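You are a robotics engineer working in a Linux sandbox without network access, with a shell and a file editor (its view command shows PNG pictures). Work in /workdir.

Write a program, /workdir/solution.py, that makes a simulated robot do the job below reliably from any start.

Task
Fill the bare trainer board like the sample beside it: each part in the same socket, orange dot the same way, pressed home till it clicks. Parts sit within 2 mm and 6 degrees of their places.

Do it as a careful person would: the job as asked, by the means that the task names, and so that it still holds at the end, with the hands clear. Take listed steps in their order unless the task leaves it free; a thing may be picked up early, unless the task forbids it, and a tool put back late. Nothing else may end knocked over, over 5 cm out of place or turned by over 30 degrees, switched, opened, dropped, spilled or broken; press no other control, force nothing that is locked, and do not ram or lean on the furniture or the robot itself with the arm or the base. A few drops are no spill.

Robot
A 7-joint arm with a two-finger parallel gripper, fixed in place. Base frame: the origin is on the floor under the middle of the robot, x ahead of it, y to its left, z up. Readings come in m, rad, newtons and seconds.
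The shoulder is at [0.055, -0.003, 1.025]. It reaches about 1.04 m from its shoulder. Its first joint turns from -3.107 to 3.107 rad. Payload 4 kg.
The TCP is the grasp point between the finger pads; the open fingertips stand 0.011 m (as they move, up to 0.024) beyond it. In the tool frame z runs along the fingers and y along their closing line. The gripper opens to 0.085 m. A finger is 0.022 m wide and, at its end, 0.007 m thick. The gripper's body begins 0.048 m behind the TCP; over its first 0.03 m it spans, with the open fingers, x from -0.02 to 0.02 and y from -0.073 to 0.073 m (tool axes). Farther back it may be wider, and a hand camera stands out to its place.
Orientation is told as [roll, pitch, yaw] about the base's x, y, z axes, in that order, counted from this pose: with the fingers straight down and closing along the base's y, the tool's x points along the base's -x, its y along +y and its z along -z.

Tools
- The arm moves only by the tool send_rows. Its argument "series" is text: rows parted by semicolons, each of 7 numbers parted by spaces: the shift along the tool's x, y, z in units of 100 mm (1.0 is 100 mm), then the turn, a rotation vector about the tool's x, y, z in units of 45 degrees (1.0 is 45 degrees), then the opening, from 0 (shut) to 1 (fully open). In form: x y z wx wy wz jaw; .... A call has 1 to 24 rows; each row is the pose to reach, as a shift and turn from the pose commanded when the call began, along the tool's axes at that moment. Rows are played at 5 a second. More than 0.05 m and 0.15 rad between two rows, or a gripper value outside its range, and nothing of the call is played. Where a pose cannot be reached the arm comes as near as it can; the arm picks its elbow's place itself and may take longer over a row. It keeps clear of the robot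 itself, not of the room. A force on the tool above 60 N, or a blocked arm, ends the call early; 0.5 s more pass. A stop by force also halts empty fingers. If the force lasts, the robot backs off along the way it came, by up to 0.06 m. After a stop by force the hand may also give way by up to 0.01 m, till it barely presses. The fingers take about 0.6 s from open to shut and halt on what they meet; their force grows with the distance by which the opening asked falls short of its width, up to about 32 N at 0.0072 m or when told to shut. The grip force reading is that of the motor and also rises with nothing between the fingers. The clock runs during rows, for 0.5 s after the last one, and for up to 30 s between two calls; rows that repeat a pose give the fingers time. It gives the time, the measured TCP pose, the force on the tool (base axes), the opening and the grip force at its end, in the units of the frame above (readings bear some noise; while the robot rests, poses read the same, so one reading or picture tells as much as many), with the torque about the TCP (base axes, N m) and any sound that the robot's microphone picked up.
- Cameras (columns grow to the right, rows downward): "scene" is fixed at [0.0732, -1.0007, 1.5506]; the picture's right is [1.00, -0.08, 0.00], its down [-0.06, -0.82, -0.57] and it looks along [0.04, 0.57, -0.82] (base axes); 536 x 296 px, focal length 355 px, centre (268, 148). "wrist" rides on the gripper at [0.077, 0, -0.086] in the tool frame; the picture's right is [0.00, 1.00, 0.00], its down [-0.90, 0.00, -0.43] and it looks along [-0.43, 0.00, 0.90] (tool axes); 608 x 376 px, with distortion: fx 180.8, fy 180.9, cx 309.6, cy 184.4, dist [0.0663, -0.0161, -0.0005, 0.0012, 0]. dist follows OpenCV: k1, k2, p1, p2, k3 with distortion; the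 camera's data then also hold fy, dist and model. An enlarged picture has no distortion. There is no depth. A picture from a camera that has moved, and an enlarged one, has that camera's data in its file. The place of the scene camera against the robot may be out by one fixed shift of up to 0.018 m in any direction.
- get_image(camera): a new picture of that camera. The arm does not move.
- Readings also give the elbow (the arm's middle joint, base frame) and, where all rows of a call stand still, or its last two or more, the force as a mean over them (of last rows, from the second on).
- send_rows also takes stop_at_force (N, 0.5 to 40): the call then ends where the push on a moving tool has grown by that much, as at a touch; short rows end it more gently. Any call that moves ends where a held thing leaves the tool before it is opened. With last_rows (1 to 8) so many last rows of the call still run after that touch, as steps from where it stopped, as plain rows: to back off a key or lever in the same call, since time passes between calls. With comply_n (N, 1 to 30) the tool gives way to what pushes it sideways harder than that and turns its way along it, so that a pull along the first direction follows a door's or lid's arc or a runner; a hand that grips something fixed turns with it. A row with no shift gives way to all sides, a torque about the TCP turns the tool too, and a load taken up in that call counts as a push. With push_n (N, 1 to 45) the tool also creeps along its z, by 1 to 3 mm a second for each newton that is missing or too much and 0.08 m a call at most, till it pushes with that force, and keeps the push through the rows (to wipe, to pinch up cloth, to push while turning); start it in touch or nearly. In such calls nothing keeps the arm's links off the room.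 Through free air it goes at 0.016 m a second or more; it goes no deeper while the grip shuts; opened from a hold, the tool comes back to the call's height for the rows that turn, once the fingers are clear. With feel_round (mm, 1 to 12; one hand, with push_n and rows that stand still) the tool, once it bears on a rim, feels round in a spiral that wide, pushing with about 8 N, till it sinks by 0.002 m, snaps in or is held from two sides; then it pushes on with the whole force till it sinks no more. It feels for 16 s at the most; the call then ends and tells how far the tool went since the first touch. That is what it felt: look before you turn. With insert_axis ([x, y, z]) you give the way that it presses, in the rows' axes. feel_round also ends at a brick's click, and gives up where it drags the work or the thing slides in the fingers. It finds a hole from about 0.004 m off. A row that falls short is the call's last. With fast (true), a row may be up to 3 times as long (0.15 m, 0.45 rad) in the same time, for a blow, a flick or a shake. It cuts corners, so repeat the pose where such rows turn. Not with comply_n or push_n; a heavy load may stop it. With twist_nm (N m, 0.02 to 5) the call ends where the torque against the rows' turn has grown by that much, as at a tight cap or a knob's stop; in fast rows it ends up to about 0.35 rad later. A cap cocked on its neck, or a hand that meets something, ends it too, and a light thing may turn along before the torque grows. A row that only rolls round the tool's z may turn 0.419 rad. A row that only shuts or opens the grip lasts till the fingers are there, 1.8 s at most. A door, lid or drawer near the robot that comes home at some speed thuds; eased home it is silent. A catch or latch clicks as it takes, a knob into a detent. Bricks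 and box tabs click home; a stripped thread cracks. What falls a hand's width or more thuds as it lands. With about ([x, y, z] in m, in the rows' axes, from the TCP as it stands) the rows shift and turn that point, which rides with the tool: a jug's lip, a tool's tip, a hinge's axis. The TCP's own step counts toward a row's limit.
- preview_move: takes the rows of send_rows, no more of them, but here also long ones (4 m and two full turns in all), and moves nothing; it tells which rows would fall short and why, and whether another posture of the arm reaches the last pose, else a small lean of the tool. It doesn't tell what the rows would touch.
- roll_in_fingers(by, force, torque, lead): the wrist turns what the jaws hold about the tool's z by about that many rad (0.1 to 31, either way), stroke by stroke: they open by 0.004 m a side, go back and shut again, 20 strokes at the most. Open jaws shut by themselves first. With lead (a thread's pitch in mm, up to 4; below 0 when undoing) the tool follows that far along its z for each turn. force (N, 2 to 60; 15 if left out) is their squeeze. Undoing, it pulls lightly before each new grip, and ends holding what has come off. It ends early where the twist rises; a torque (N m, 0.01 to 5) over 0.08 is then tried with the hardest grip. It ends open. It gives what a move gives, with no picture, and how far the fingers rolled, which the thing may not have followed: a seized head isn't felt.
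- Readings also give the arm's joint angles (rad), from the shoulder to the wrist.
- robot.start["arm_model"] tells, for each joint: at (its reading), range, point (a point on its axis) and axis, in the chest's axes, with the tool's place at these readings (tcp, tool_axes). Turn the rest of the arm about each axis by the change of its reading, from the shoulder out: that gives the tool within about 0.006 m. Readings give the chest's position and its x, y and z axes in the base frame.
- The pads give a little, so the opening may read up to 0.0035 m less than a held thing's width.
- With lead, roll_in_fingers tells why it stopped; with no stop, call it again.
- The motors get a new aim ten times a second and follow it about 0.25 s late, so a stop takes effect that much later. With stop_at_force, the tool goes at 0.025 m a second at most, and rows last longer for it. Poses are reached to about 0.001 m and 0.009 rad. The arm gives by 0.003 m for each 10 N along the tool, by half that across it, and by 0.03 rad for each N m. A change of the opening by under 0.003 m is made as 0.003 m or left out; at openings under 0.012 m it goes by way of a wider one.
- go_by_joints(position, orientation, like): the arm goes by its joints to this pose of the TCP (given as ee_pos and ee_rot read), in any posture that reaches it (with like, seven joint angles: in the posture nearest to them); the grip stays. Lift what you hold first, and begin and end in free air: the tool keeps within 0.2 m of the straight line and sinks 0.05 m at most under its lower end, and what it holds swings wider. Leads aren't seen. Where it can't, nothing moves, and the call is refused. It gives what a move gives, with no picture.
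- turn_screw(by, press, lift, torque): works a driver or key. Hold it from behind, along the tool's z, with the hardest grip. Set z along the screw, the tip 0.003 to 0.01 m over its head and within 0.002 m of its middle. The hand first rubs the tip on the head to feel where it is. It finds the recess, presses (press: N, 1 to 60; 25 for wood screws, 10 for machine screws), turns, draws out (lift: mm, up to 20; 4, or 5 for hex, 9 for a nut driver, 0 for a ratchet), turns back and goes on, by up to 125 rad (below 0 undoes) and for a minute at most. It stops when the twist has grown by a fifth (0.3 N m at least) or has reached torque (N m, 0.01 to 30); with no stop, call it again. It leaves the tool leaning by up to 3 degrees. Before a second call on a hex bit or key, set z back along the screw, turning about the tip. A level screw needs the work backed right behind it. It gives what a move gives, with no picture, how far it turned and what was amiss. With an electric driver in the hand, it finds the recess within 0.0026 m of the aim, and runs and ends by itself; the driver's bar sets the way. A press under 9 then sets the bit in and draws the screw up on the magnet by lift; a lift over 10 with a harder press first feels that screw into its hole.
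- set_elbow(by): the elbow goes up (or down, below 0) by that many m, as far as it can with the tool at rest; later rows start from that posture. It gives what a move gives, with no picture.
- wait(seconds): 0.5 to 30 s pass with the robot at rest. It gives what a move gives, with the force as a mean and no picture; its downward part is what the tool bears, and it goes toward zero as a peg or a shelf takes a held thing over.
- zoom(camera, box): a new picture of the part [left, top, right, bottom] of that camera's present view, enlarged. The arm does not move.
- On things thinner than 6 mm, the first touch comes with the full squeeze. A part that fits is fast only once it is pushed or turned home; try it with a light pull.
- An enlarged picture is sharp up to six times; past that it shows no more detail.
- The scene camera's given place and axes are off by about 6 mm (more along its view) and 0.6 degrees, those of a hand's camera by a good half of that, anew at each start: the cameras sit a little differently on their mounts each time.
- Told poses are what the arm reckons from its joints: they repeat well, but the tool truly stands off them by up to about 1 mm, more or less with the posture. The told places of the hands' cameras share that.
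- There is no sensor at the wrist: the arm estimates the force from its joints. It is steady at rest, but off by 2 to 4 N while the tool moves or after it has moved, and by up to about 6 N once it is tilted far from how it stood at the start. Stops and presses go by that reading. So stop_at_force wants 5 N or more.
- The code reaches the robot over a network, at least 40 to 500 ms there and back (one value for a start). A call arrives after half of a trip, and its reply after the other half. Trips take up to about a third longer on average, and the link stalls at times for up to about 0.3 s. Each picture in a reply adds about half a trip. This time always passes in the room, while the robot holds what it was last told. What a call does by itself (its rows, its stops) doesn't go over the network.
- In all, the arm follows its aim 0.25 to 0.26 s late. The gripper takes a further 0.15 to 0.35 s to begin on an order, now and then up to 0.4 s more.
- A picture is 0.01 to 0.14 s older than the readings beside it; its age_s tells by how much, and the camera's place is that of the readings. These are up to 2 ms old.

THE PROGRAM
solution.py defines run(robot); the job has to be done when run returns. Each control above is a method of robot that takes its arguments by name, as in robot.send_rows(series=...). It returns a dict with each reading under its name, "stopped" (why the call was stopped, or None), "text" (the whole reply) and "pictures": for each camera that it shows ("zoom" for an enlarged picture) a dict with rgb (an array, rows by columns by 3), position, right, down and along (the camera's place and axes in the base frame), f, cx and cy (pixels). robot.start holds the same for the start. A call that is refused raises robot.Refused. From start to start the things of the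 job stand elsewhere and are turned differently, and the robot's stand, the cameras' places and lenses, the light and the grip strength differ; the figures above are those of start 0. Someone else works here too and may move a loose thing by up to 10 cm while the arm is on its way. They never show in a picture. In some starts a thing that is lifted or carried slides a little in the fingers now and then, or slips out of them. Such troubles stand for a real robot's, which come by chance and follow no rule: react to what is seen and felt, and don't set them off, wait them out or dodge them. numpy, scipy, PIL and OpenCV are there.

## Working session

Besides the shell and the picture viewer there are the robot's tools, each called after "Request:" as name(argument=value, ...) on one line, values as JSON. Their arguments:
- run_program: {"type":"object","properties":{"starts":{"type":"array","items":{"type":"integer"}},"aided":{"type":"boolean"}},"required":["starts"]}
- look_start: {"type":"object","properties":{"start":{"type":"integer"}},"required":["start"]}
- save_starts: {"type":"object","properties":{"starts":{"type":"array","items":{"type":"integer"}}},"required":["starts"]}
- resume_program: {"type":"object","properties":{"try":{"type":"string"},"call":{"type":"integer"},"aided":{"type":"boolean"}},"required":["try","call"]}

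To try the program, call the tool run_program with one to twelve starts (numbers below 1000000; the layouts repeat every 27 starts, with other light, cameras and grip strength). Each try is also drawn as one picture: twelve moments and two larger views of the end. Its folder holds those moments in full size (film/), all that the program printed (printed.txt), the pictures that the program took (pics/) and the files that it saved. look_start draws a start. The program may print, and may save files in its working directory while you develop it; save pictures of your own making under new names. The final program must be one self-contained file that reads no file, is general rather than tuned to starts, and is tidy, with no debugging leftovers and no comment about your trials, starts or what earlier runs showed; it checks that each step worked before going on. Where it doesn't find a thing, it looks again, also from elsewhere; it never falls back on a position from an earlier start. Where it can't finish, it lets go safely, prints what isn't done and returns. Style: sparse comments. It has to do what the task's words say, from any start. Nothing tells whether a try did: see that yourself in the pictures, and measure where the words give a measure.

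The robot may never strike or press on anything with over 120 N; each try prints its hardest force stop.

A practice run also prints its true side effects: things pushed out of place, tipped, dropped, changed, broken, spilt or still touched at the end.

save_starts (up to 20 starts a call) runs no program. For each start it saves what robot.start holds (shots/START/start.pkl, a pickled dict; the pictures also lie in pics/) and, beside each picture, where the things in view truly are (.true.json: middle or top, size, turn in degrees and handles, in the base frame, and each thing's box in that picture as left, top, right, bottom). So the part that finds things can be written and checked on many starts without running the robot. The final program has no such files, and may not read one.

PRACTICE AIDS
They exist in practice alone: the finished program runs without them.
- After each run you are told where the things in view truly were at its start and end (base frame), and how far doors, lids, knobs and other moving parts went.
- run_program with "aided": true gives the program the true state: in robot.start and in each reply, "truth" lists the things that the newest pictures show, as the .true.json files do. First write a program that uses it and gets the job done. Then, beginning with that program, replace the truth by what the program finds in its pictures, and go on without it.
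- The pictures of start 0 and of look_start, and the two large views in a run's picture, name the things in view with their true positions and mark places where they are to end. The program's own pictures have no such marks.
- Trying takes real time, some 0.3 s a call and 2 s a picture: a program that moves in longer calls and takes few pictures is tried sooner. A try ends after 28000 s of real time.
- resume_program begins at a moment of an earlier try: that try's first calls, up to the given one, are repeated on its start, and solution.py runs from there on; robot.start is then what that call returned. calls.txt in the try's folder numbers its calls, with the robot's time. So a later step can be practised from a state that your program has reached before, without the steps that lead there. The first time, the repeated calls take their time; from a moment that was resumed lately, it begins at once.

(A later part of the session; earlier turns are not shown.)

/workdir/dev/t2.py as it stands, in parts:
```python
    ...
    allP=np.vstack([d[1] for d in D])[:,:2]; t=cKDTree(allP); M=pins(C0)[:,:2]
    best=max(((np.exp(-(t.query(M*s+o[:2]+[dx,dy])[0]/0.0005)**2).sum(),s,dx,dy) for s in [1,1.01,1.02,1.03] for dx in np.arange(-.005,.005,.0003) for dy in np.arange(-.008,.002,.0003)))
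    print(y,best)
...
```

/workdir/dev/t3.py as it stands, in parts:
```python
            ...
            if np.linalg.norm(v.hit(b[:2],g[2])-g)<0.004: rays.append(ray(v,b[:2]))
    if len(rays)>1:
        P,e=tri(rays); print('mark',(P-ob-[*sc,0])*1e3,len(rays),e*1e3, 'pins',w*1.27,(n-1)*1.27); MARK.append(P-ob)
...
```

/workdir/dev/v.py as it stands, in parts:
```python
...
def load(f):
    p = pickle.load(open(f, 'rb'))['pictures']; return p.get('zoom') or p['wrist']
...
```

View /workdir/pics/m.png

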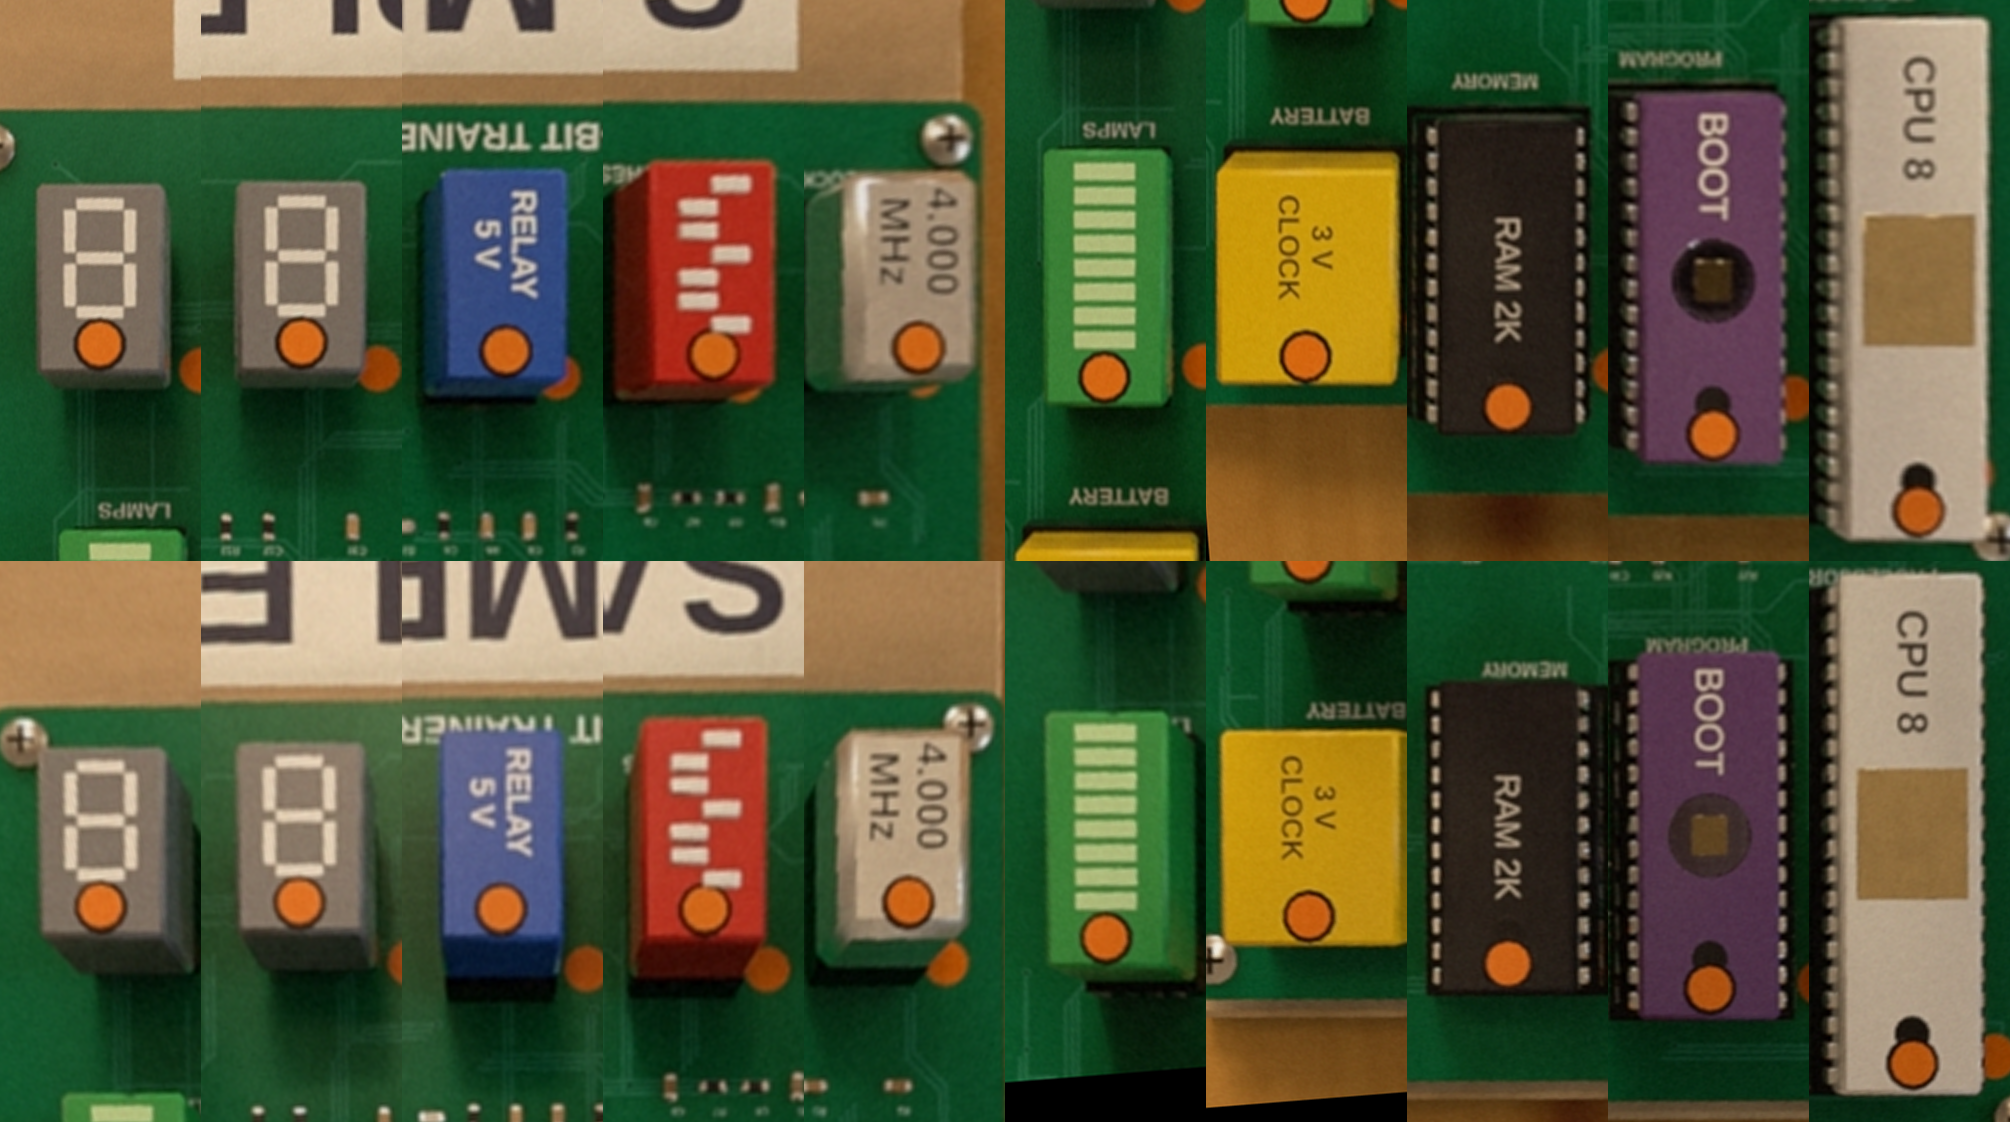

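```bash
cd /workdir/dev; sed -i 's/np.arange(-.008,.002,.0003)/np.arange(-.008,.008,.0003)/' t2.py; sed -i 's/if len(rays)>1:/if len(rays)>3:/' t3.py; python3 t3.py
```

```text
rms 0.30771840652996224 fix [ 3.7455  0.4472  4.3628 -4.3543 -0.1241  3.5104] board [ 1.2546  0.0106  0.      0.0005 -0.0002  0.    ]
[[ 0.3077 -0.1582  0.2794  0.4114 -0.8071 -0.8338]
 [-0.1013 -0.1613  0.3219  1.1095  0.5549  0.21  ]
 [ 0.0939  0.0725 -0.275  -0.3796  1.1116  0.8427]
 [-0.1964  0.2595 -0.2051 -1.2623 -0.8628 -0.1214]]
mark [ 9.4108 -6.6412 -5.3014] 7 0.05564270685009665 pins 3.81 5.08
mark [ 9.3937 -6.6367 -5.4168] 8 0.053226866877436795 pins 3.81 5.08
mark [ 9.4382 -7.6237 -5.429 ] 13 0.0514330000171509 pins 3.81 8.89
mark [ 9.4079 -8.1551 -5.3672] 6 0.04871836161547162 pins 3.81 8.89
mark [ 9.4516 -9.911  -5.2711] 11 0.06932969062898409 pins 3.81 11.43
mark [13.3018 -7.8005 -5.1365] 7 0.06814213257440589 pins 7.62 8.89
mark [ 13.2712 -12.6162  -5.2021] 13 0.07103107774717274 pins 7.62 13.97
mark [ 13.171  -15.1722  -5.0346] 6 0.07065415614595352 pins 7.62 16.51
(np.float64(7.07634885463021), np.float64(-0.08726646259971647), np.float64(0.0009999999999999905), np.float64(-0.015999999999999993))
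0.44945344351331823 [-0.3331  0.3679  0.1536  3.6583]
dot [-0.1292 -6.628  10.0263] 5 0.037 dia 4.925537596523521
dot [-0.1191 -6.5657  9.8321] 7 0.049 dia 4.657433164785468
dot [-0.0907 -7.5668  9.9633] 12 0.089 dia 4.4166819151748244
dot [-0.1145 -7.9856  9.8545] 4 0.07 dia 4.701982482316465
dot [-0.0943 -7.2421  9.9657] 6 0.13 dia 4.62680987012685
dot [-0.063  -9.9701  9.8465] 8 0.053 dia 4.506021009423024
dot [ 0.029  -7.799  10.0887] 5 0.052 dia 4.8555344562596225
dot [  0.0036 -12.6199   8.2077] 7 0.055 dia 4.480759940331727
dot [  0.0196 -15.0826   8.3334] 11 0.104 dia 4.571313714365669
dot [ -0.0505 -22.5792   8.4806] 6 0.155 dia 4.492055071379934
```

```bash
cd /workdir/dev; cat > a_geo.py <<'EOF'
"""Fill the bare trainer board like the sample that lies beside it."""
from collections import namedtuple
from dataclasses import dataclass

import cv2
import numpy as np
from scipy.optimize import least_squares, linear_sum_assignment, minimize
from scipy.spatial import cKDTree
from scipy.spatial.transform import Rotation

MM = 0.001
DEG = np.pi / 180
UP = np.array([0.0, 0.0, 1.0])
DOWN = np.diag([-1.0, 1.0, -1.0])

# The kit, in mm. A part's y runs from its dot end to its other end, and its origin is mid-top.
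Kind = namedtuple("Kind", "name width length height face dot rows pins colour")
KINDS = [
    Kind("digit display", 12.7, 19.0, 13.0, 12.7, 6.7, 3, 5, (120, 95, 80)),
    Kind("relay", 12.0, 20.8, 13.0, 12.0, 7.6, 3, 8, (40, 65, 135)),
    Kind("switch block", 12.0, 21.8, 13.0, 12.0, 8.1, 3, 8, (180, 30, 22)),
    Kind("oscillator", 13.0, 20.6, 13.0, 11.0, 7.3, 3, 7, (165, 135, 105)),
    Kind("lamp bar", 12.0, 25.4, 13.0, 12.0, 9.9, 3, 10, (70, 140, 50)),
    Kind("battery module", 18.0, 21.2, 13.0, 18.0, 7.8, 6, 8, (205, 155, 10)),
    Kind("black chip", 18.0, 30.8, 11.5, 13.6, 12.6, 6, 12, (42, 30, 25)),
    Kind("purple chip", 18.0, 35.8, 11.5, 13.6, 15.1, 6, 14, (100, 48, 85)),
    Kind("white chip", 18.0, 50.8, 11.5, 13.6, 22.6, 6, 20, (190, 160, 135)),
]
Socket = namedtuple("Socket", "x y rows pins")
SOCKETS = [
    Socket(-56, 36, 3, 5), Socket(-28, 36, 3, 5), Socket(0, 36, 3, 8), Socket(27, 36, 3, 8),
    Socket(54, 36, 3, 7), Socket(-54, -2, 3, 10), Socket(-54, -40, 6, 8), Socket(-20, -32, 6, 12),
    Socket(15, -30, 6, 14), Socket(50, -24, 6, 20),
]
PITCH = 2.54 * MM
PIN = 3.0 * MM
DOT_RADIUS = 2.2 * MM
BOARD_SIZE = np.array([0.150, 0.122])
SOCKET_TOP = 0.022
NOMINAL_BENCH = 0.76

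# The hand, in m.
WRIST_TO_TCP = 0.3095
ARM_SPAN = 0.724
ROLL_LIMIT = 3.0
FULL_OPENING = 0.085
FINGER_WIDTH = 0.022


class Trouble(Exception):
    """A step did not work."""


def wrap(angle):
    return (angle + np.pi) % (2 * np.pi) - np.pi


def turn(vector):
    return Rotation.from_rotvec(vector).as_matrix()


def turn_z(angle):
    return turn([0.0, 0.0, angle])


def heading(vector):
    return np.arctan2(vector[1], vector[0])


def at_height(point, z):
    return np.array([point[0], point[1], z])


def upright(yaw):
    return turn_z(yaw) @ DOWN


@dataclass
class Pose:
    p: np.ndarray
    R: np.ndarray

    def __matmul__(self, other):
        return Pose(self.p + self.R @ other.p, self.R @ other.R)

    def __call__(self, points):
        return np.asarray(points, float) @ self.R.T + self.p

    def inverse(self):
        return Pose(-self.R.T @ self.p, self.R.T)

    def nudged(self, step):
        return self @ Pose(np.asarray(step[:3], float), turn(step[3:6]))

    def shifted(self, step):
        return Pose(self.p + step, self.R)

    @property
    def yaw(self):
        return heading(self.R[:, 1]) - np.pi / 2

    @property
    def tilt(self):
        return np.arccos(min(1.0, abs(self.R[2, 2])))


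def socket_centre(socket):
    return np.array([socket.x, socket.y, 0.0]) * MM


def socket_holes(sockets):
    return np.array([socket_centre(s) + np.array([side * s.rows, 2 * i + 1 - s.pins, 0]) * PITCH / 2
                     for s in sockets for side in (-1, 1) for i in range(s.pins)])


def dot_of(kind):
    return np.array([0.0, -kind.dot * MM, 0.0])


def outline(kind, margin=0.0):
    x, y = kind.width * MM / 2 + margin, kind.length * MM / 2 + margin
    return np.array([[a * x, b * y, z] for a in (-1, 1) for b in (-1, 1) for z in (0, -kind.height * MM)])


def camera_pose(picture):
    u, _, v = np.linalg.svd(np.array([picture[k] for k in ("right", "down", "along")], float).T)
    return Pose(np.array(picture["position"], float), u @ v)


def to_pixels(picture, local):
    xy = local[..., :2] / np.maximum(local[..., 2:], 1e-3)
    if picture.get("dist") is not None:
        r2 = np.minimum((xy ** 2).sum(-1, keepdims=True), 4.0)
        xy = xy * (1 + picture["dist"][0] * r2 + picture["dist"][1] * r2 ** 2)
    return xy * picture["f"] + [picture["cx"], picture["cy"]]


class View:
    """Pictures taken from one place, with the correction of the camera's mount."""

    def __init__(self, pictures, fix=np.zeros(6)):
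        self.pictures = pictures
        self.told = camera_pose(pictures[0])
        self.camera = self.told.nudged(fix)

    def colours(self, points):
        """RGB at a 2-D array of points; NaN where no picture shows them."""
        local = self.camera.inverse()(points)
        total = np.zeros(points.shape, np.float32)
        weight = np.zeros(points.shape[:2] + (1,), np.float32)
        for picture in self.pictures:
            uv = to_pixels(picture, local).astype(np.float32)
            h, w = picture["rgb"].shape[:2]
            inside = np.minimum(np.minimum(uv[..., 0], w - 1 - uv[..., 0]),
                                np.minimum(uv[..., 1], h - 1 - uv[..., 1]))
            share = np.clip(inside - 1, 0, 20)[..., None]
            if share.any():
                total += share * cv2.remap(picture["rgb"].astype(np.float32), uv, None, cv2.INTER_LINEAR)
                weight += share
        return total / np.where(weight > 0, weight, np.nan)

    def onto(self, points, z):
        """Where the sight lines through the points meet the height z."""
        ray = np.asarray(points) - self.camera.p
        return self.camera.p + ray * (z - self.camera.p[2]) / ray[..., 2:]


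class Plan:
    """A view redrawn to scale on the x-y plane of a pose."""

    def __init__(self, view, pose, size, step):
        self.pose, self.step = pose, step
        self.half = np.round(np.broadcast_to(size, 2) / step / 2).astype(int)
        x, y = np.meshgrid(np.arange(2 * self.half[0] + 1), np.arange(2 * self.half[1] + 1))
        rgb = view.colours(self.points(np.stack([x, y], -1)))
        self.seen = ~np.isnan(rgb[..., 0])
        self.rgb = np.nan_to_num(rgb)

    def points(self, pixels):
        xy = (np.asarray(pixels, float) - self.half) * self.step
        return xy @ self.pose.R[:, :2].T + self.pose.p

    def pixels(self, points):
        return self.pose.inverse()(points)[..., :2] / self.step + self.half

    def blur(self, image, sigma):
        return cv2.GaussianBlur(image, (0, 0), sigma / self.step)

    def peaks(self, image, floor, apart):
        n = int(apart / self.step) * 2 + 1
        core = cv2.erode(self.seen.astype(np.uint8), np.ones((n, n)), borderValue=0) > 0
        y, x = np.nonzero((image >= cv2.dilate(image, np.ones((n, n)))) & (image > floor) & core)
        offsets = [(a - b) / np.minimum(2 * (a + b - 2 * image[y, x]), -1e-9)
                   for a, b in ((image[y, x - 1], image[y, x + 1]), (image[y - 1, x], image[y + 1, x]))]
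        return np.stack([x + offsets[0], y + offsets[1]], -1)


def level(point, yaw=0.0):
    return Pose(np.asarray(point, float), turn_z(yaw))


EOF
cat > b_vis.py <<'EOF'
def find_green_boards(view, centre, size, z):
    """Poses of board-sized green rectangles, the best fit first."""
    plan = Plan(view, level(at_height(centre, z)), size, 1.0 * MM)
    r, g, b = np.moveaxis(plan.blur(plan.rgb, 1 * MM), -1, 0)
    green = ((g > 1.15 * r + 4) & (g > 1.1 * b)).astype(np.uint8)
    green = cv2.morphologyEx(green, cv2.MORPH_CLOSE, np.ones((7, 7)))
    found = []
    for contour in cv2.findContours(green, cv2.RETR_EXTERNAL, cv2.CHAIN_APPROX_SIMPLE)[0]:
        middle, (w, h), angle = cv2.minAreaRect(contour)
        misfit = np.abs(np.array([max(w, h), min(w, h)]) * plan.step / BOARD_SIZE - 1).max()
        if misfit < 0.35:
            found.append((misfit, level(plan.points(middle), (angle + 90 * (h > w)) * DEG)))
    return [pose for _, pose in sorted(found, key=lambda item: item[0])]


def hole_response(plan):
    pale = plan.rgb.min(-1)
    return (plan.blur(pale, 0.55 * MM) - plan.blur(pale, 1.1 * MM)) / (plan.blur(pale, 1.1 * MM) + 25)


def lock_on_holes(view, guess, sockets, reach, turns, scales):
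    """The pose near guess at which the hole pattern fits best, and how well it fits."""
    step, margin = 0.3 * MM, int(reach / (0.3 * MM))
    plan = Plan(view, guess, BOARD_SIZE + 2 * reach + 0.03, step)
    response = np.clip(hole_response(plan), 0, 0.2) * plan.seen
    holes = socket_holes(sockets)
    best = (-1.0, None)
    for angle in turns:
        for scale in scales:
            spots = np.round(plan.pixels(guess(scale * holes @ turn_z(angle).T))).astype(int)
            total = sum(response[y - margin:y + margin + 1, x - margin:x + margin + 1] for x, y in spots)
            y, x = np.unravel_index(total.argmax(), total.shape)
            if total[y, x] > best[0]:
                centre = plan.points(plan.half + [x - margin, y - margin])
                centre = view.camera.p + (centre - view.camera.p) / scale
                best = (total[y, x], Pose(centre, guess.R @ turn_z(angle)))
    return best[1], best[0] / len(holes)


def sight_holes(view, board, sockets, tolerance):
    """Holes found near their expected places: (board coordinates, bearings from the camera)."""
    holes = socket_holes(sockets)
    middle = (holes.max(0) + holes.min(0)) / 2
    plan = Plan(view, board @ level(middle), np.ptp(holes, axis=0)[:2] + 0.012, 0.125 * MM)
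    spots = plan.points(plan.peaks(hole_response(plan), 0.06, 0.8 * MM))
    if not len(spots):
        return holes[:0], np.zeros((0, 2))
    distance, nearest = cKDTree(spots).query(board(holes))
    good = distance < tolerance
    local = view.camera.inverse()(spots[nearest[good]])
    return holes[good], local[:, :2] / local[:, 2:]


def bearing_error(camera, points, bearings):
    """Sideways distance in m by which the points miss their sight lines."""
    local = camera.inverse()(points)
    return (local[:, :2] - bearings * local[:, 2:]).ravel()


def fit_board(view, board, sockets, slack):
    """Refine the board's pose on its holes; slack is the expected error on each axis."""
    start, step = board, np.zeros(6)
    for tolerance in (1.1 * MM, 0.6 * MM, 0.35 * MM):
        holes, bearings = sight_holes(view, board, sockets, tolerance)
        if len(holes) < 6:
            return None, holes, bearings
        step = least_squares(
            lambda s: np.r_[bearing_error(view.camera, start.nudged(s)(holes), bearings) / (0.08 * MM), s / slack],
            step, x_scale=1e-3, loss="soft_l1").x
        board = start.nudged(step)
    return board, holes, bearings


def solve_mount(sightings, board):
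    """The camera's mount error and the board's pose from hole sightings at several yaws."""
    def errors(x):
        pose, out = board.nudged(np.r_[x[6:9], 0, 0, x[9]]), []
        for (told, holes, bearings), own in zip(sightings, x[10:].reshape(-1, 6)):
            out.append(bearing_error(told.nudged(x[:6] + own), pose(holes), bearings) / (0.15 * MM))
            out.append(own / np.repeat([0.3 * MM, 0.001], 3))
        return np.concatenate(out + [x[:6] / np.repeat([4 * MM, 0.008], 3)])

    x = least_squares(errors, np.zeros(10 + 6 * len(sightings)), x_scale=1e-3).x
    return x[:6], board.nudged(np.r_[x[6:9], 0, 0, x[9]]), np.abs(x[10:].reshape(-1, 6)[:, :3]).max()


def is_orange(rgb):
    r, g, b = np.moveaxis(rgb, -1, 0)
    return (r > 60) & (g > 0.3 * r) & (g < 0.68 * r) & (b < 0.42 * r)


def find_dots(view, pose, size):
    """Dark-rimmed orange dots on the plane of a pose."""
    plan = Plan(view, pose, size, 0.25 * MM)
    red = plan.blur(plan.rgb[..., 0], 0.15 * MM)
    core = plan.blur(plan.rgb, 0.7 * MM)

    def around(radius, angle):
        move = np.float32([[1, 0, radius / plan.step * np.cos(angle)], [0, 1, radius / plan.step * np.sin(angle)]])
        return cv2.warpAffine(red, move, red.shape[::-1], flags=cv2.INTER_LINEAR)

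    drops = np.array([around(1.5 * MM, a) - np.minimum(around(2.35 * MM, a), around(2.6 * MM, a))
                      for a in np.arange(12) * 30 * DEG])
    score = np.sort(drops, axis=0)[:6].mean(0) / (core[..., 0] + 10) * is_orange(core)
    return plan.points(plan.peaks(plan.blur(score, 0.2 * MM), 0.05, 2.5 * MM))


def centre_dot(view, pose):
    """The exact middle of the dot that lies near a pose's origin, on that pose's plane."""
    angles = np.arange(48) * 7.5 * DEG
    spokes = np.stack([np.cos(angles), np.sin(angles), 0 * angles], -1)
    radii = np.arange(1.2, 3.1, 0.04) * MM
    design = np.c_[spokes[:, :2], np.ones(len(angles))]
    for _ in range(3):
        red = view.colours(pose(spokes[:, None] * radii[:, None]))[..., 0]
        if np.isnan(red).any():
            return None
        fall = -np.gradient(cv2.GaussianBlur(red, (0, 0), 2.0, sigmaY=0.7), axis=1)
        sharp = np.maximum(fall - 0.6 * fall.max(1, keepdims=True), 0) + 1e-9
        edge = sharp @ radii / sharp.sum(1)
        keep = np.ones(len(edge), bool)
        for _ in range(3):
            fit = np.linalg.lstsq(design[keep], edge[keep], rcond=None)[0]
            miss = np.abs(design @ fit - edge)
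            keep = miss <= max(3 * np.median(miss), 0.05 * MM)
        pose = pose.nudged([fit[0], fit[1], 0, 0, 0, 0])
    return pose.p if np.median(miss) < 0.12 * MM and abs(fit[2] - DOT_RADIUS) < 0.45 * MM else None


def face_grid(kind, step):
    x, y = (np.arange(-int(half / step), int(half / step) + 1) * step
            for half in ((kind.face / 2 - 0.7) * MM, (kind.length / 2 - 0.7) * MM))
    x, y = np.meshgrid(x, y)
    return np.stack([x, y, 0 * x], -1)


def colour_gap(a, b):
    ratio = np.log((np.asarray(a) + 12.0) / (np.asarray(b) + 12.0))
    return np.linalg.norm(ratio - ratio.mean(-1, keepdims=True), axis=-1) + 0.35 * np.abs(ratio.mean(-1))


def body_colour(view, kind, pose):
    """The colour along the long edges of a part's top, clear of its print."""
    rgb = view.colours(pose(face_grid(kind, 0.5 * MM)))[:, [0, 1, -2, -1]].reshape(-1, 3)
    return None if np.isnan(rgb).any() else np.median(rgb, axis=0)


class Face:
    """How the top of a part looks on the sample."""

    def __init__(self, view, kind, pose):
        self.kind = kind
        self.grid = face_grid(kind, 0.2 * MM)
        self.plain = np.linalg.norm(self.grid - dot_of(kind), axis=-1) > 3.2 * MM
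        self.rgb = view.colours(pose(self.grid))
        self.print = self.detail(self.rgb)
        self.colour = body_colour(view, kind, pose)

    def detail(self, rgb):
        grey = np.log(np.nan_to_num(rgb).mean(-1) + 25)
        fine = (cv2.GaussianBlur(grey, (0, 0), 1.2) - cv2.GaussianBlur(grey, (0, 0), 6))[self.plain]
        fine = fine - fine.mean()
        return fine / (np.linalg.norm(fine) + 1e-6)

    def likeness(self, view, pose):
        return float(self.print @ self.detail(view.colours(pose(self.grid))))

    def about_dot(self, dot, yaw):
        return level(dot, yaw) @ level(-dot_of(self.kind))

    def search(self, view, dot, yaws):
        """The best of these yaws for a level part with its dot there: (score, pose)."""
        plan = Plan(view, level(dot), 2.1 * self.kind.length * MM, 0.2 * MM)

        def likeness(yaw):
            uv = plan.pixels(self.about_dot(dot, yaw)(self.grid)).astype(np.float32)
            return self.print @ self.detail(cv2.remap(plan.rgb, uv, None, cv2.INTER_LINEAR))

        yaw = max(yaws, key=likeness)
        yaw = max(yaw + np.arange(-2, 2.1, 0.25) * DEG, key=likeness)
        pose = self.about_dot(dot, yaw)
        colour = body_colour(view, self.kind, pose)
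        return (-1.0 if colour is None else likeness(yaw) - 0.5 * colour_gap(colour, self.colour)), pose


def recognise(view, dot, faces, bench):
    """The face that goes with a dot seen on the bench: (score, face, pose)."""
    best = (-1.0, None, None)
    for face in faces:
        spot = view.onto(dot, bench + face.kind.height * MM)
        score, pose = face.search(view, spot, np.arange(0, 360, 3) * DEG)
        if score > best[0]:
            best = (score, face, pose)
    return best


def read_sample(view, guess):
    """For each socket, the face of the part that the sample holds and its pose on the board."""
    options = [(i, kind, level(socket_centre(s) + UP * (kind.height * MM - PIN), flip))
               for i, s in enumerate(SOCKETS) for kind in KINDS for flip in (0, np.pi)
               if (kind.rows, kind.pins) == (s.rows, s.pins)]
    marks = np.array([place(dot_of(kind)) for _, kind, place in options])
    plane = guess.shifted(UP * marks[:, 2].mean())
    dots = [centre_dot(view, Pose(d, plane.R)) for d in find_dots(view, plane, BOARD_SIZE + 0.03)]
    dots = np.array([d for d in dots if d is not None])
    if len(dots) < len(SOCKETS):
        return None
    tree = cKDTree(dots)

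    def misses(pose):
        return tree.query(view.onto(pose(marks), plane.p[2]))

    trials = [guess.nudged([x * MM, y * MM, 0, 0, 0, flip + a * DEG]) for flip in (0, np.pi)
              for a in (-3, 0, 3) for x in range(-8, 9, 2) for y in range(-8, 9, 2)]
    board = max(trials, key=lambda pose: np.exp(-(misses(pose)[0] / (2.5 * MM)) ** 2).sum())
    for tolerance in (4 * MM, 2 * MM, 1 * MM):
        distance, nearest = misses(board)
        good = distance < tolerance
        if good.sum() < len(SOCKETS) - 2:
            return None
        step = least_squares(
            lambda s: (view.onto(board.nudged(np.r_[s[:3], 0, 0, s[3]])(marks[good]), plane.p[2])
                       - dots[nearest[good]]).ravel(), np.zeros(4), loss="soft_l1", f_scale=0.2 * MM).x
        board = board.nudged(np.r_[step[:3], 0, 0, step[3]])
    distance, nearest = misses(board)
    layout = {}
    for (i, kind, place), miss, j in zip(options, distance, nearest):
        pose = board @ place
        mark = pose(dot_of(kind))
        pose = pose.shifted(view.onto(dots[j], mark[2]) - mark)
        colour = body_colour(view, kind, pose)
        if miss < 1.2 * MM and colour is not None:
            gap = colour_gap(colour, kind.colour)
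            if gap < layout.get(i, (1.0,))[0]:
                layout[i] = (gap, Face(view, kind, pose), place)
    return [layout[i][1:] for i in range(len(SOCKETS))] if len(layout) == len(SOCKETS) else None


EOF
cat > c_hand.py <<'EOF'
class Hand:
    """The arm, the gripper and the wrist camera."""

    def __init__(self, robot):
        self.robot = robot
        self.take(robot.start)
        self.jaw = min(1.0, self.gap / FULL_OPENING)
        self.lens = robot.start["pictures"]["wrist"]
        model = robot.start["arm_model"]
        self.axis = np.array(robot.start["chest position"]) + [*model["point"][0][:2], 0.0]
        u, _, v = np.linalg.svd(np.array(robot.start["chest axes"]).T @ np.array(model["tool_axes"]).T)
        self.mount = Pose(self.pose.p, u @ v).inverse() @ camera_pose(self.lens)
        self.fix = np.zeros(6)

    def take(self, reply):
        self.reply = reply
        self.pose = Pose(np.array(reply["ee_pos"]), Rotation.from_euler("xyz", reply["ee_rot"]).as_matrix() @ DOWN)
        self.gap = reply["finger_gap"]
        self.force = np.array(reply["ft_force"])
        return reply

    def rows(self, poses, jaw=None, **options):
        """Play rows that lead from the measured pose through these poses."""
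        if jaw is not None:
            self.jaw = float(np.clip(jaw / FULL_OPENING, 0, 1))
        lines = []
        for pose in poses:
            step = self.pose.inverse() @ pose
            numbers = [*step.p * 10, *Rotation.from_matrix(step.R).as_rotvec() / (45 * DEG), self.jaw]
            lines.append(" ".join("%.5f" % n for n in numbers))
        return self.take(self.robot.send_rows(series="; ".join(lines), **options))

    def roll_at(self, point, yaw):
        """The last joint's angle for this yaw at this point."""
        swing = wrap(heading(point - self.axis) - heading(self.pose.p - self.axis))
        return wrap(self.reply["joint angles"][6] + yaw - self.pose.yaw - swing)

    def within_roll(self, pose):
        roll = self.roll_at(pose.p, pose.yaw)
        return Pose(pose.p, turn_z(np.clip(roll, -ROLL_LIMIT, ROLL_LIMIT) - roll) @ pose.R)

    def reaches(self, pose):
        return np.linalg.norm(pose.p - WRIST_TO_TCP * pose.R[:, 2] - self.axis) <= ARM_SPAN

    def leaned(self, pose):
        """The pose, leaned outward as far as the arm's span asks."""
        out = at_height(pose.p - self.axis, 0.0)
        across = np.cross(out, UP) / np.linalg.norm(out)
        for _ in range(120):
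            if self.reaches(pose):
                break
            pose = Pose(pose.p, turn(across * 0.5 * DEG) @ pose.R)
        return pose

    def path(self, goal, stride):
        start = self.pose
        swing = wrap(heading(goal.p - self.axis) - heading(start.p - self.axis))
        spin = self.roll_at(goal.p, goal.yaw) - self.reply["joint angles"][6] + swing
        lean = Rotation.from_matrix(goal.R @ (turn_z(spin) @ start.R).T).as_rotvec()
        n = int(max(np.linalg.norm(goal.p - start.p) / stride, (abs(spin) + np.linalg.norm(lean)) / 0.12)) + 1
        return [Pose(start.p + (goal.p - start.p) * t, turn(lean * t) @ turn_z(spin * t) @ start.R)
                for t in np.arange(1, n + 1) / n]

    def move(self, goal, jaw=None, stride=0.035, **options):
        for _ in range(8):
            poses = self.path(goal, stride) + [goal]
            reply = self.rows(poses[:24], jaw, **options)
            if reply["stopped"] or len(poses) <= 24:
                break
        return reply

    def settle(self, goal, tolerance=0.15 * MM):
        for _ in range(5):
            miss = goal.inverse() @ self.pose
            if np.linalg.norm(miss.p) < tolerance and Rotation.from_matrix(miss.R).magnitude() < 0.006:
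                break
            self.move(goal)

    def grip(self, opening):
        self.rows([self.pose] * 4, opening)

    def camera(self):
        return (self.pose @ self.mount).nudged(self.fix)

    def look(self, points=None, grain=0.0):
        """A view of the points, in as many enlarged pictures as a pixel of that size asks."""
        if points is None:
            return View([self.robot.get_image(camera="wrist")["pictures"]["wrist"]], self.fix)
        local = self.camera().inverse()(points)
        full = np.array(self.lens["rgb"].shape[1::-1], float)
        uv = np.clip(to_pixels(self.lens, local), 0, full)
        low, span = uv.min(0), np.ptp(uv, axis=0) + 1
        zoom = np.clip(np.linalg.norm(local.mean(0)) / self.lens["f"] / grain, 1.2, 6.0)
        count = np.ceil(span / (0.9 * full / zoom) - 0.1).clip(1).astype(int)
        size = full * np.clip((span / count / (0.88 * full)).max(), 1 / 6, 0.85)
        pictures = []
        for cell in np.ndindex(*count):
            middle = np.clip(low + (np.array(cell) + 0.5) * span / count, size / 2, full - size / 2)
            box = [int(round(v)) for v in (*(middle - size / 2), *(middle + size / 2))]
            pictures.append(self.robot.zoom(camera="wrist", box=box)["pictures"]["zoom"])
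        return View(pictures, self.fix)

    def tool_in(self, view):
        """The tool's pose when the view was taken; finer than the pose reading."""
        return view.told @ self.mount.inverse()

    def viewpoint(self, target, yaw, height, ahead=0.02):
        """The tool's pose that puts the camera this high over a target and a little behind it."""
        R = upright(yaw)
        pose = Pose(target + UP * height + R[:, 0] * ahead - R @ self.mount.p, R)
        return self.leaned(self.within_roll(pose))


def rectangle(pose, size):
    return pose([[a * size[0] / 2, b * size[1] / 2, 0] for a in (-1, 0, 1) for b in (-1, 0, 1)])


EOF
cat > x1.py <<'EOF'
import pickle
def run(robot):
    hand = Hand(robot); D = {}
    print('mount', hand.mount.p, hand.mount.R.round(4).tolist())
    scene = View([robot.start['pictures']['scene']])
    mid = scene.onto(scene.camera.p + scene.camera.R[:, 2], NOMINAL_BENCH)
    spots = find_green_boards(scene, mid, 1.2, NOMINAL_BENCH + 0.017)
    print([(s.p.round(3), round(s.yaw, 2)) for s in spots])
    spots = sorted(spots[:2], key=lambda s: -s.p[0])
    D['spots'] = [(s.p, s.R) for s in spots]
    c = spots[0].p
    for k, yaw in enumerate([0, 90, 180, -60]):
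        hand.move(hand.viewpoint(c, yaw * DEG, 0.17))
        v = hand.look(rectangle(level(c), (0.19, 0.19)), 0.5 * MM); D[f'bo{k}'] = v.pictures
        g = find_green_boards(v, c, 0.3, c[2])[0]
        D[f'b{k}'] = hand.look(rectangle(g, BOARD_SIZE), 0.3 * MM).pictures
        print(len(D[f'bo{k}']), len(D[f'b{k}']), g.p, g.yaw, hand.reply['joint angles'])
    c = spots[1].p
    hand.move(hand.viewpoint(c, 0, 0.19, 0.0))
    v = hand.look(rectangle(level(c), (0.19, 0.19)), 0.6 * MM); D['so'] = v.pictures
    g = find_green_boards(v, c, 0.3, c[2])[0]
    D['s'] = hand.look(rectangle(g.shifted(UP * 0.014), BOARD_SIZE), 0.2 * MM).pictures
    c = at_height(g.p * 0 + spots[0].p, 0.773)
    for k, dx in enumerate([0.07, 0.28]):
        t = c + [dx, -0.05, 0]
        hand.move(hand.viewpoint(t, 90 * DEG, 0.27, 0.0))
        D[f't{k}'] = hand.look(rectangle(level(t), (0.26, 0.36)), 0.4 * MM).pictures
        print(len(D['s']), len(D[f't{k}']), hand.pose.tilt)
    D['truth'] = robot.start.get('truth')
    pickle.dump(D, open('D.pkl', 'wb'))
EOF
cat a_geo.py b_vis.py c_hand.py > core.py; cat core.py x1.py > ../solution.py
python3 -c "
from core import *
import pickle,json
for s in range(14):
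    st=pickle.load(open(f'../shots/{s}/start.pkl','rb'))
    class R: start=st
    h=Hand(R)
    scene=View([st['pictures']['scene']]); mid = scene.onto(scene.camera.p + scene.camera.R[:, 2], NOMINAL_BENCH)
    print(s,h.mount.p.round(4),Rotation.from_matrix(h.mount.R).as_rotvec().round(4),mid.round(2),[(p.p[:2].round(3).tolist(),round(p.yaw/DEG)) for p in find_green_boards(scene,mid,1.2,0.777)])
"
```

```text
0 [ 0.0766  0.0004 -0.0863] [-0.3495 -0.3486  1.5422] [ 0.12 -0.45  0.76] [([0.032, -0.578], -180), ([-0.162, -0.574], -185)]
1 [ 0.0771 -0.0005 -0.0862] [-0.3494 -0.3485  1.5416] [ 0.06 -0.41  0.76] [([-0.124, -0.585], -184), ([0.05, -0.539], -180)]
2 [ 0.0765 -0.0004 -0.086 ] [-0.3506 -0.3492  1.5421] [ 0.16 -0.44  0.76] [([0.102, -0.538], -180), ([-0.067, -0.559], 3)]
3 [ 0.0767  0.0001 -0.0861] [-0.3482 -0.3495  1.5427] [-0.   -0.35  0.76] [([0.044, -0.485], 0)]
4 [ 0.0767  0.0003 -0.0862] [-0.3512 -0.3495  1.5431] [-0.03 -0.47  0.76] [([-0.016, -0.536], 0), ([-0.206, -0.536], -183)]
5 [ 0.0767 -0.0001 -0.0861] [-0.3491 -0.3498  1.542 ] [ 0.16 -0.45  0.76] [([0.158, -0.587], 1), ([-0.027, -0.611], -185)]
6 [ 0.0766  0.0003 -0.0863] [-0.3485 -0.3493  1.543 ] [ 0.11 -0.44  0.76] [([0.041, -0.537], -180), ([-0.132, -0.536], -180)]
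7 [ 0.0765  0.0002 -0.0856] [-0.3475 -0.3486  1.5431] [-0.01 -0.4   0.76] [([0.014, -0.57], -180), ([-0.161, -0.591], 10)]
8 [ 0.0766 -0.0001 -0.0859] [-0.3478 -0.3494  1.5414] [-0.04 -0.44  0.76] [([-0.02, -0.538], 1), ([-0.201, -0.542], -194)]
9 [ 0.0766 -0.0004 -0.0861] [-0.3498 -0.3496  1.5413] [ 0.22 -0.34  0.76] [([0.079, -0.535], -180), ([-0.108, -0.534], 1)]
10 [ 0.0766  0.0003 -0.086 ] [-0.348  -0.35    1.5419] [ 0.13 -0.33  0.76] [([0.02, -0.531], -180), ([-0.151, -0.578], -180)]
11 [ 0.0768 -0.0001 -0.0862] [-0.3488 -0.3482  1.5424] [-0.02 -0.47  0.76] [([-0.021, -0.59], -180), ([-0.215, -0.591], 1)]
12 [ 0.0774  0.0001 -0.0861] [-0.3468 -0.3506  1.5417] [ 0.08 -0.44  0.76] [([0.152, -0.548], -180)]
13 [ 0.0764  0.0003 -0.0861] [-0.3489 -0.3503  1.5428] [ 0.03 -0.29  0.76] [([0.062, -0.469], -180), ([-0.138, -0.457], -180)]
```

```bash
cd /workdir/dev; python3 - <<'EOF'
s=open('x1.py').read()
s=s.replace("""    spots = sorted(spots[:2]""","""    c = spots[0].p
    hand.move(hand.viewpoint(c, 90 * DEG, 0.33))
    v = hand.look(); D['over'] = v.pictures
    spots = find_green_boards(v, c, 0.8, c[2])
    print([(s.p.round(3), round(s.yaw, 2)) for s in spots])
    spots = sorted(spots[:2]""")
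s=s.replace("""        print(len(D[f'bo{k}'])""","""        e = hand.pose.inverse() @ v.told; print('   mount', e.p.round(4), Rotation.from_matrix(e.R).as_rotvec().round(4))
        print(len(D[f'bo{k}'])""")
s=s.replace("    D['truth'] = robot.start.get('truth')","    D['truth'] = robot.get_image(camera='scene').get('truth')")
open('x1.py','w').write(s)
EOF
cat core.py x1.py > ../solution.py
```

```text
(no output)
```

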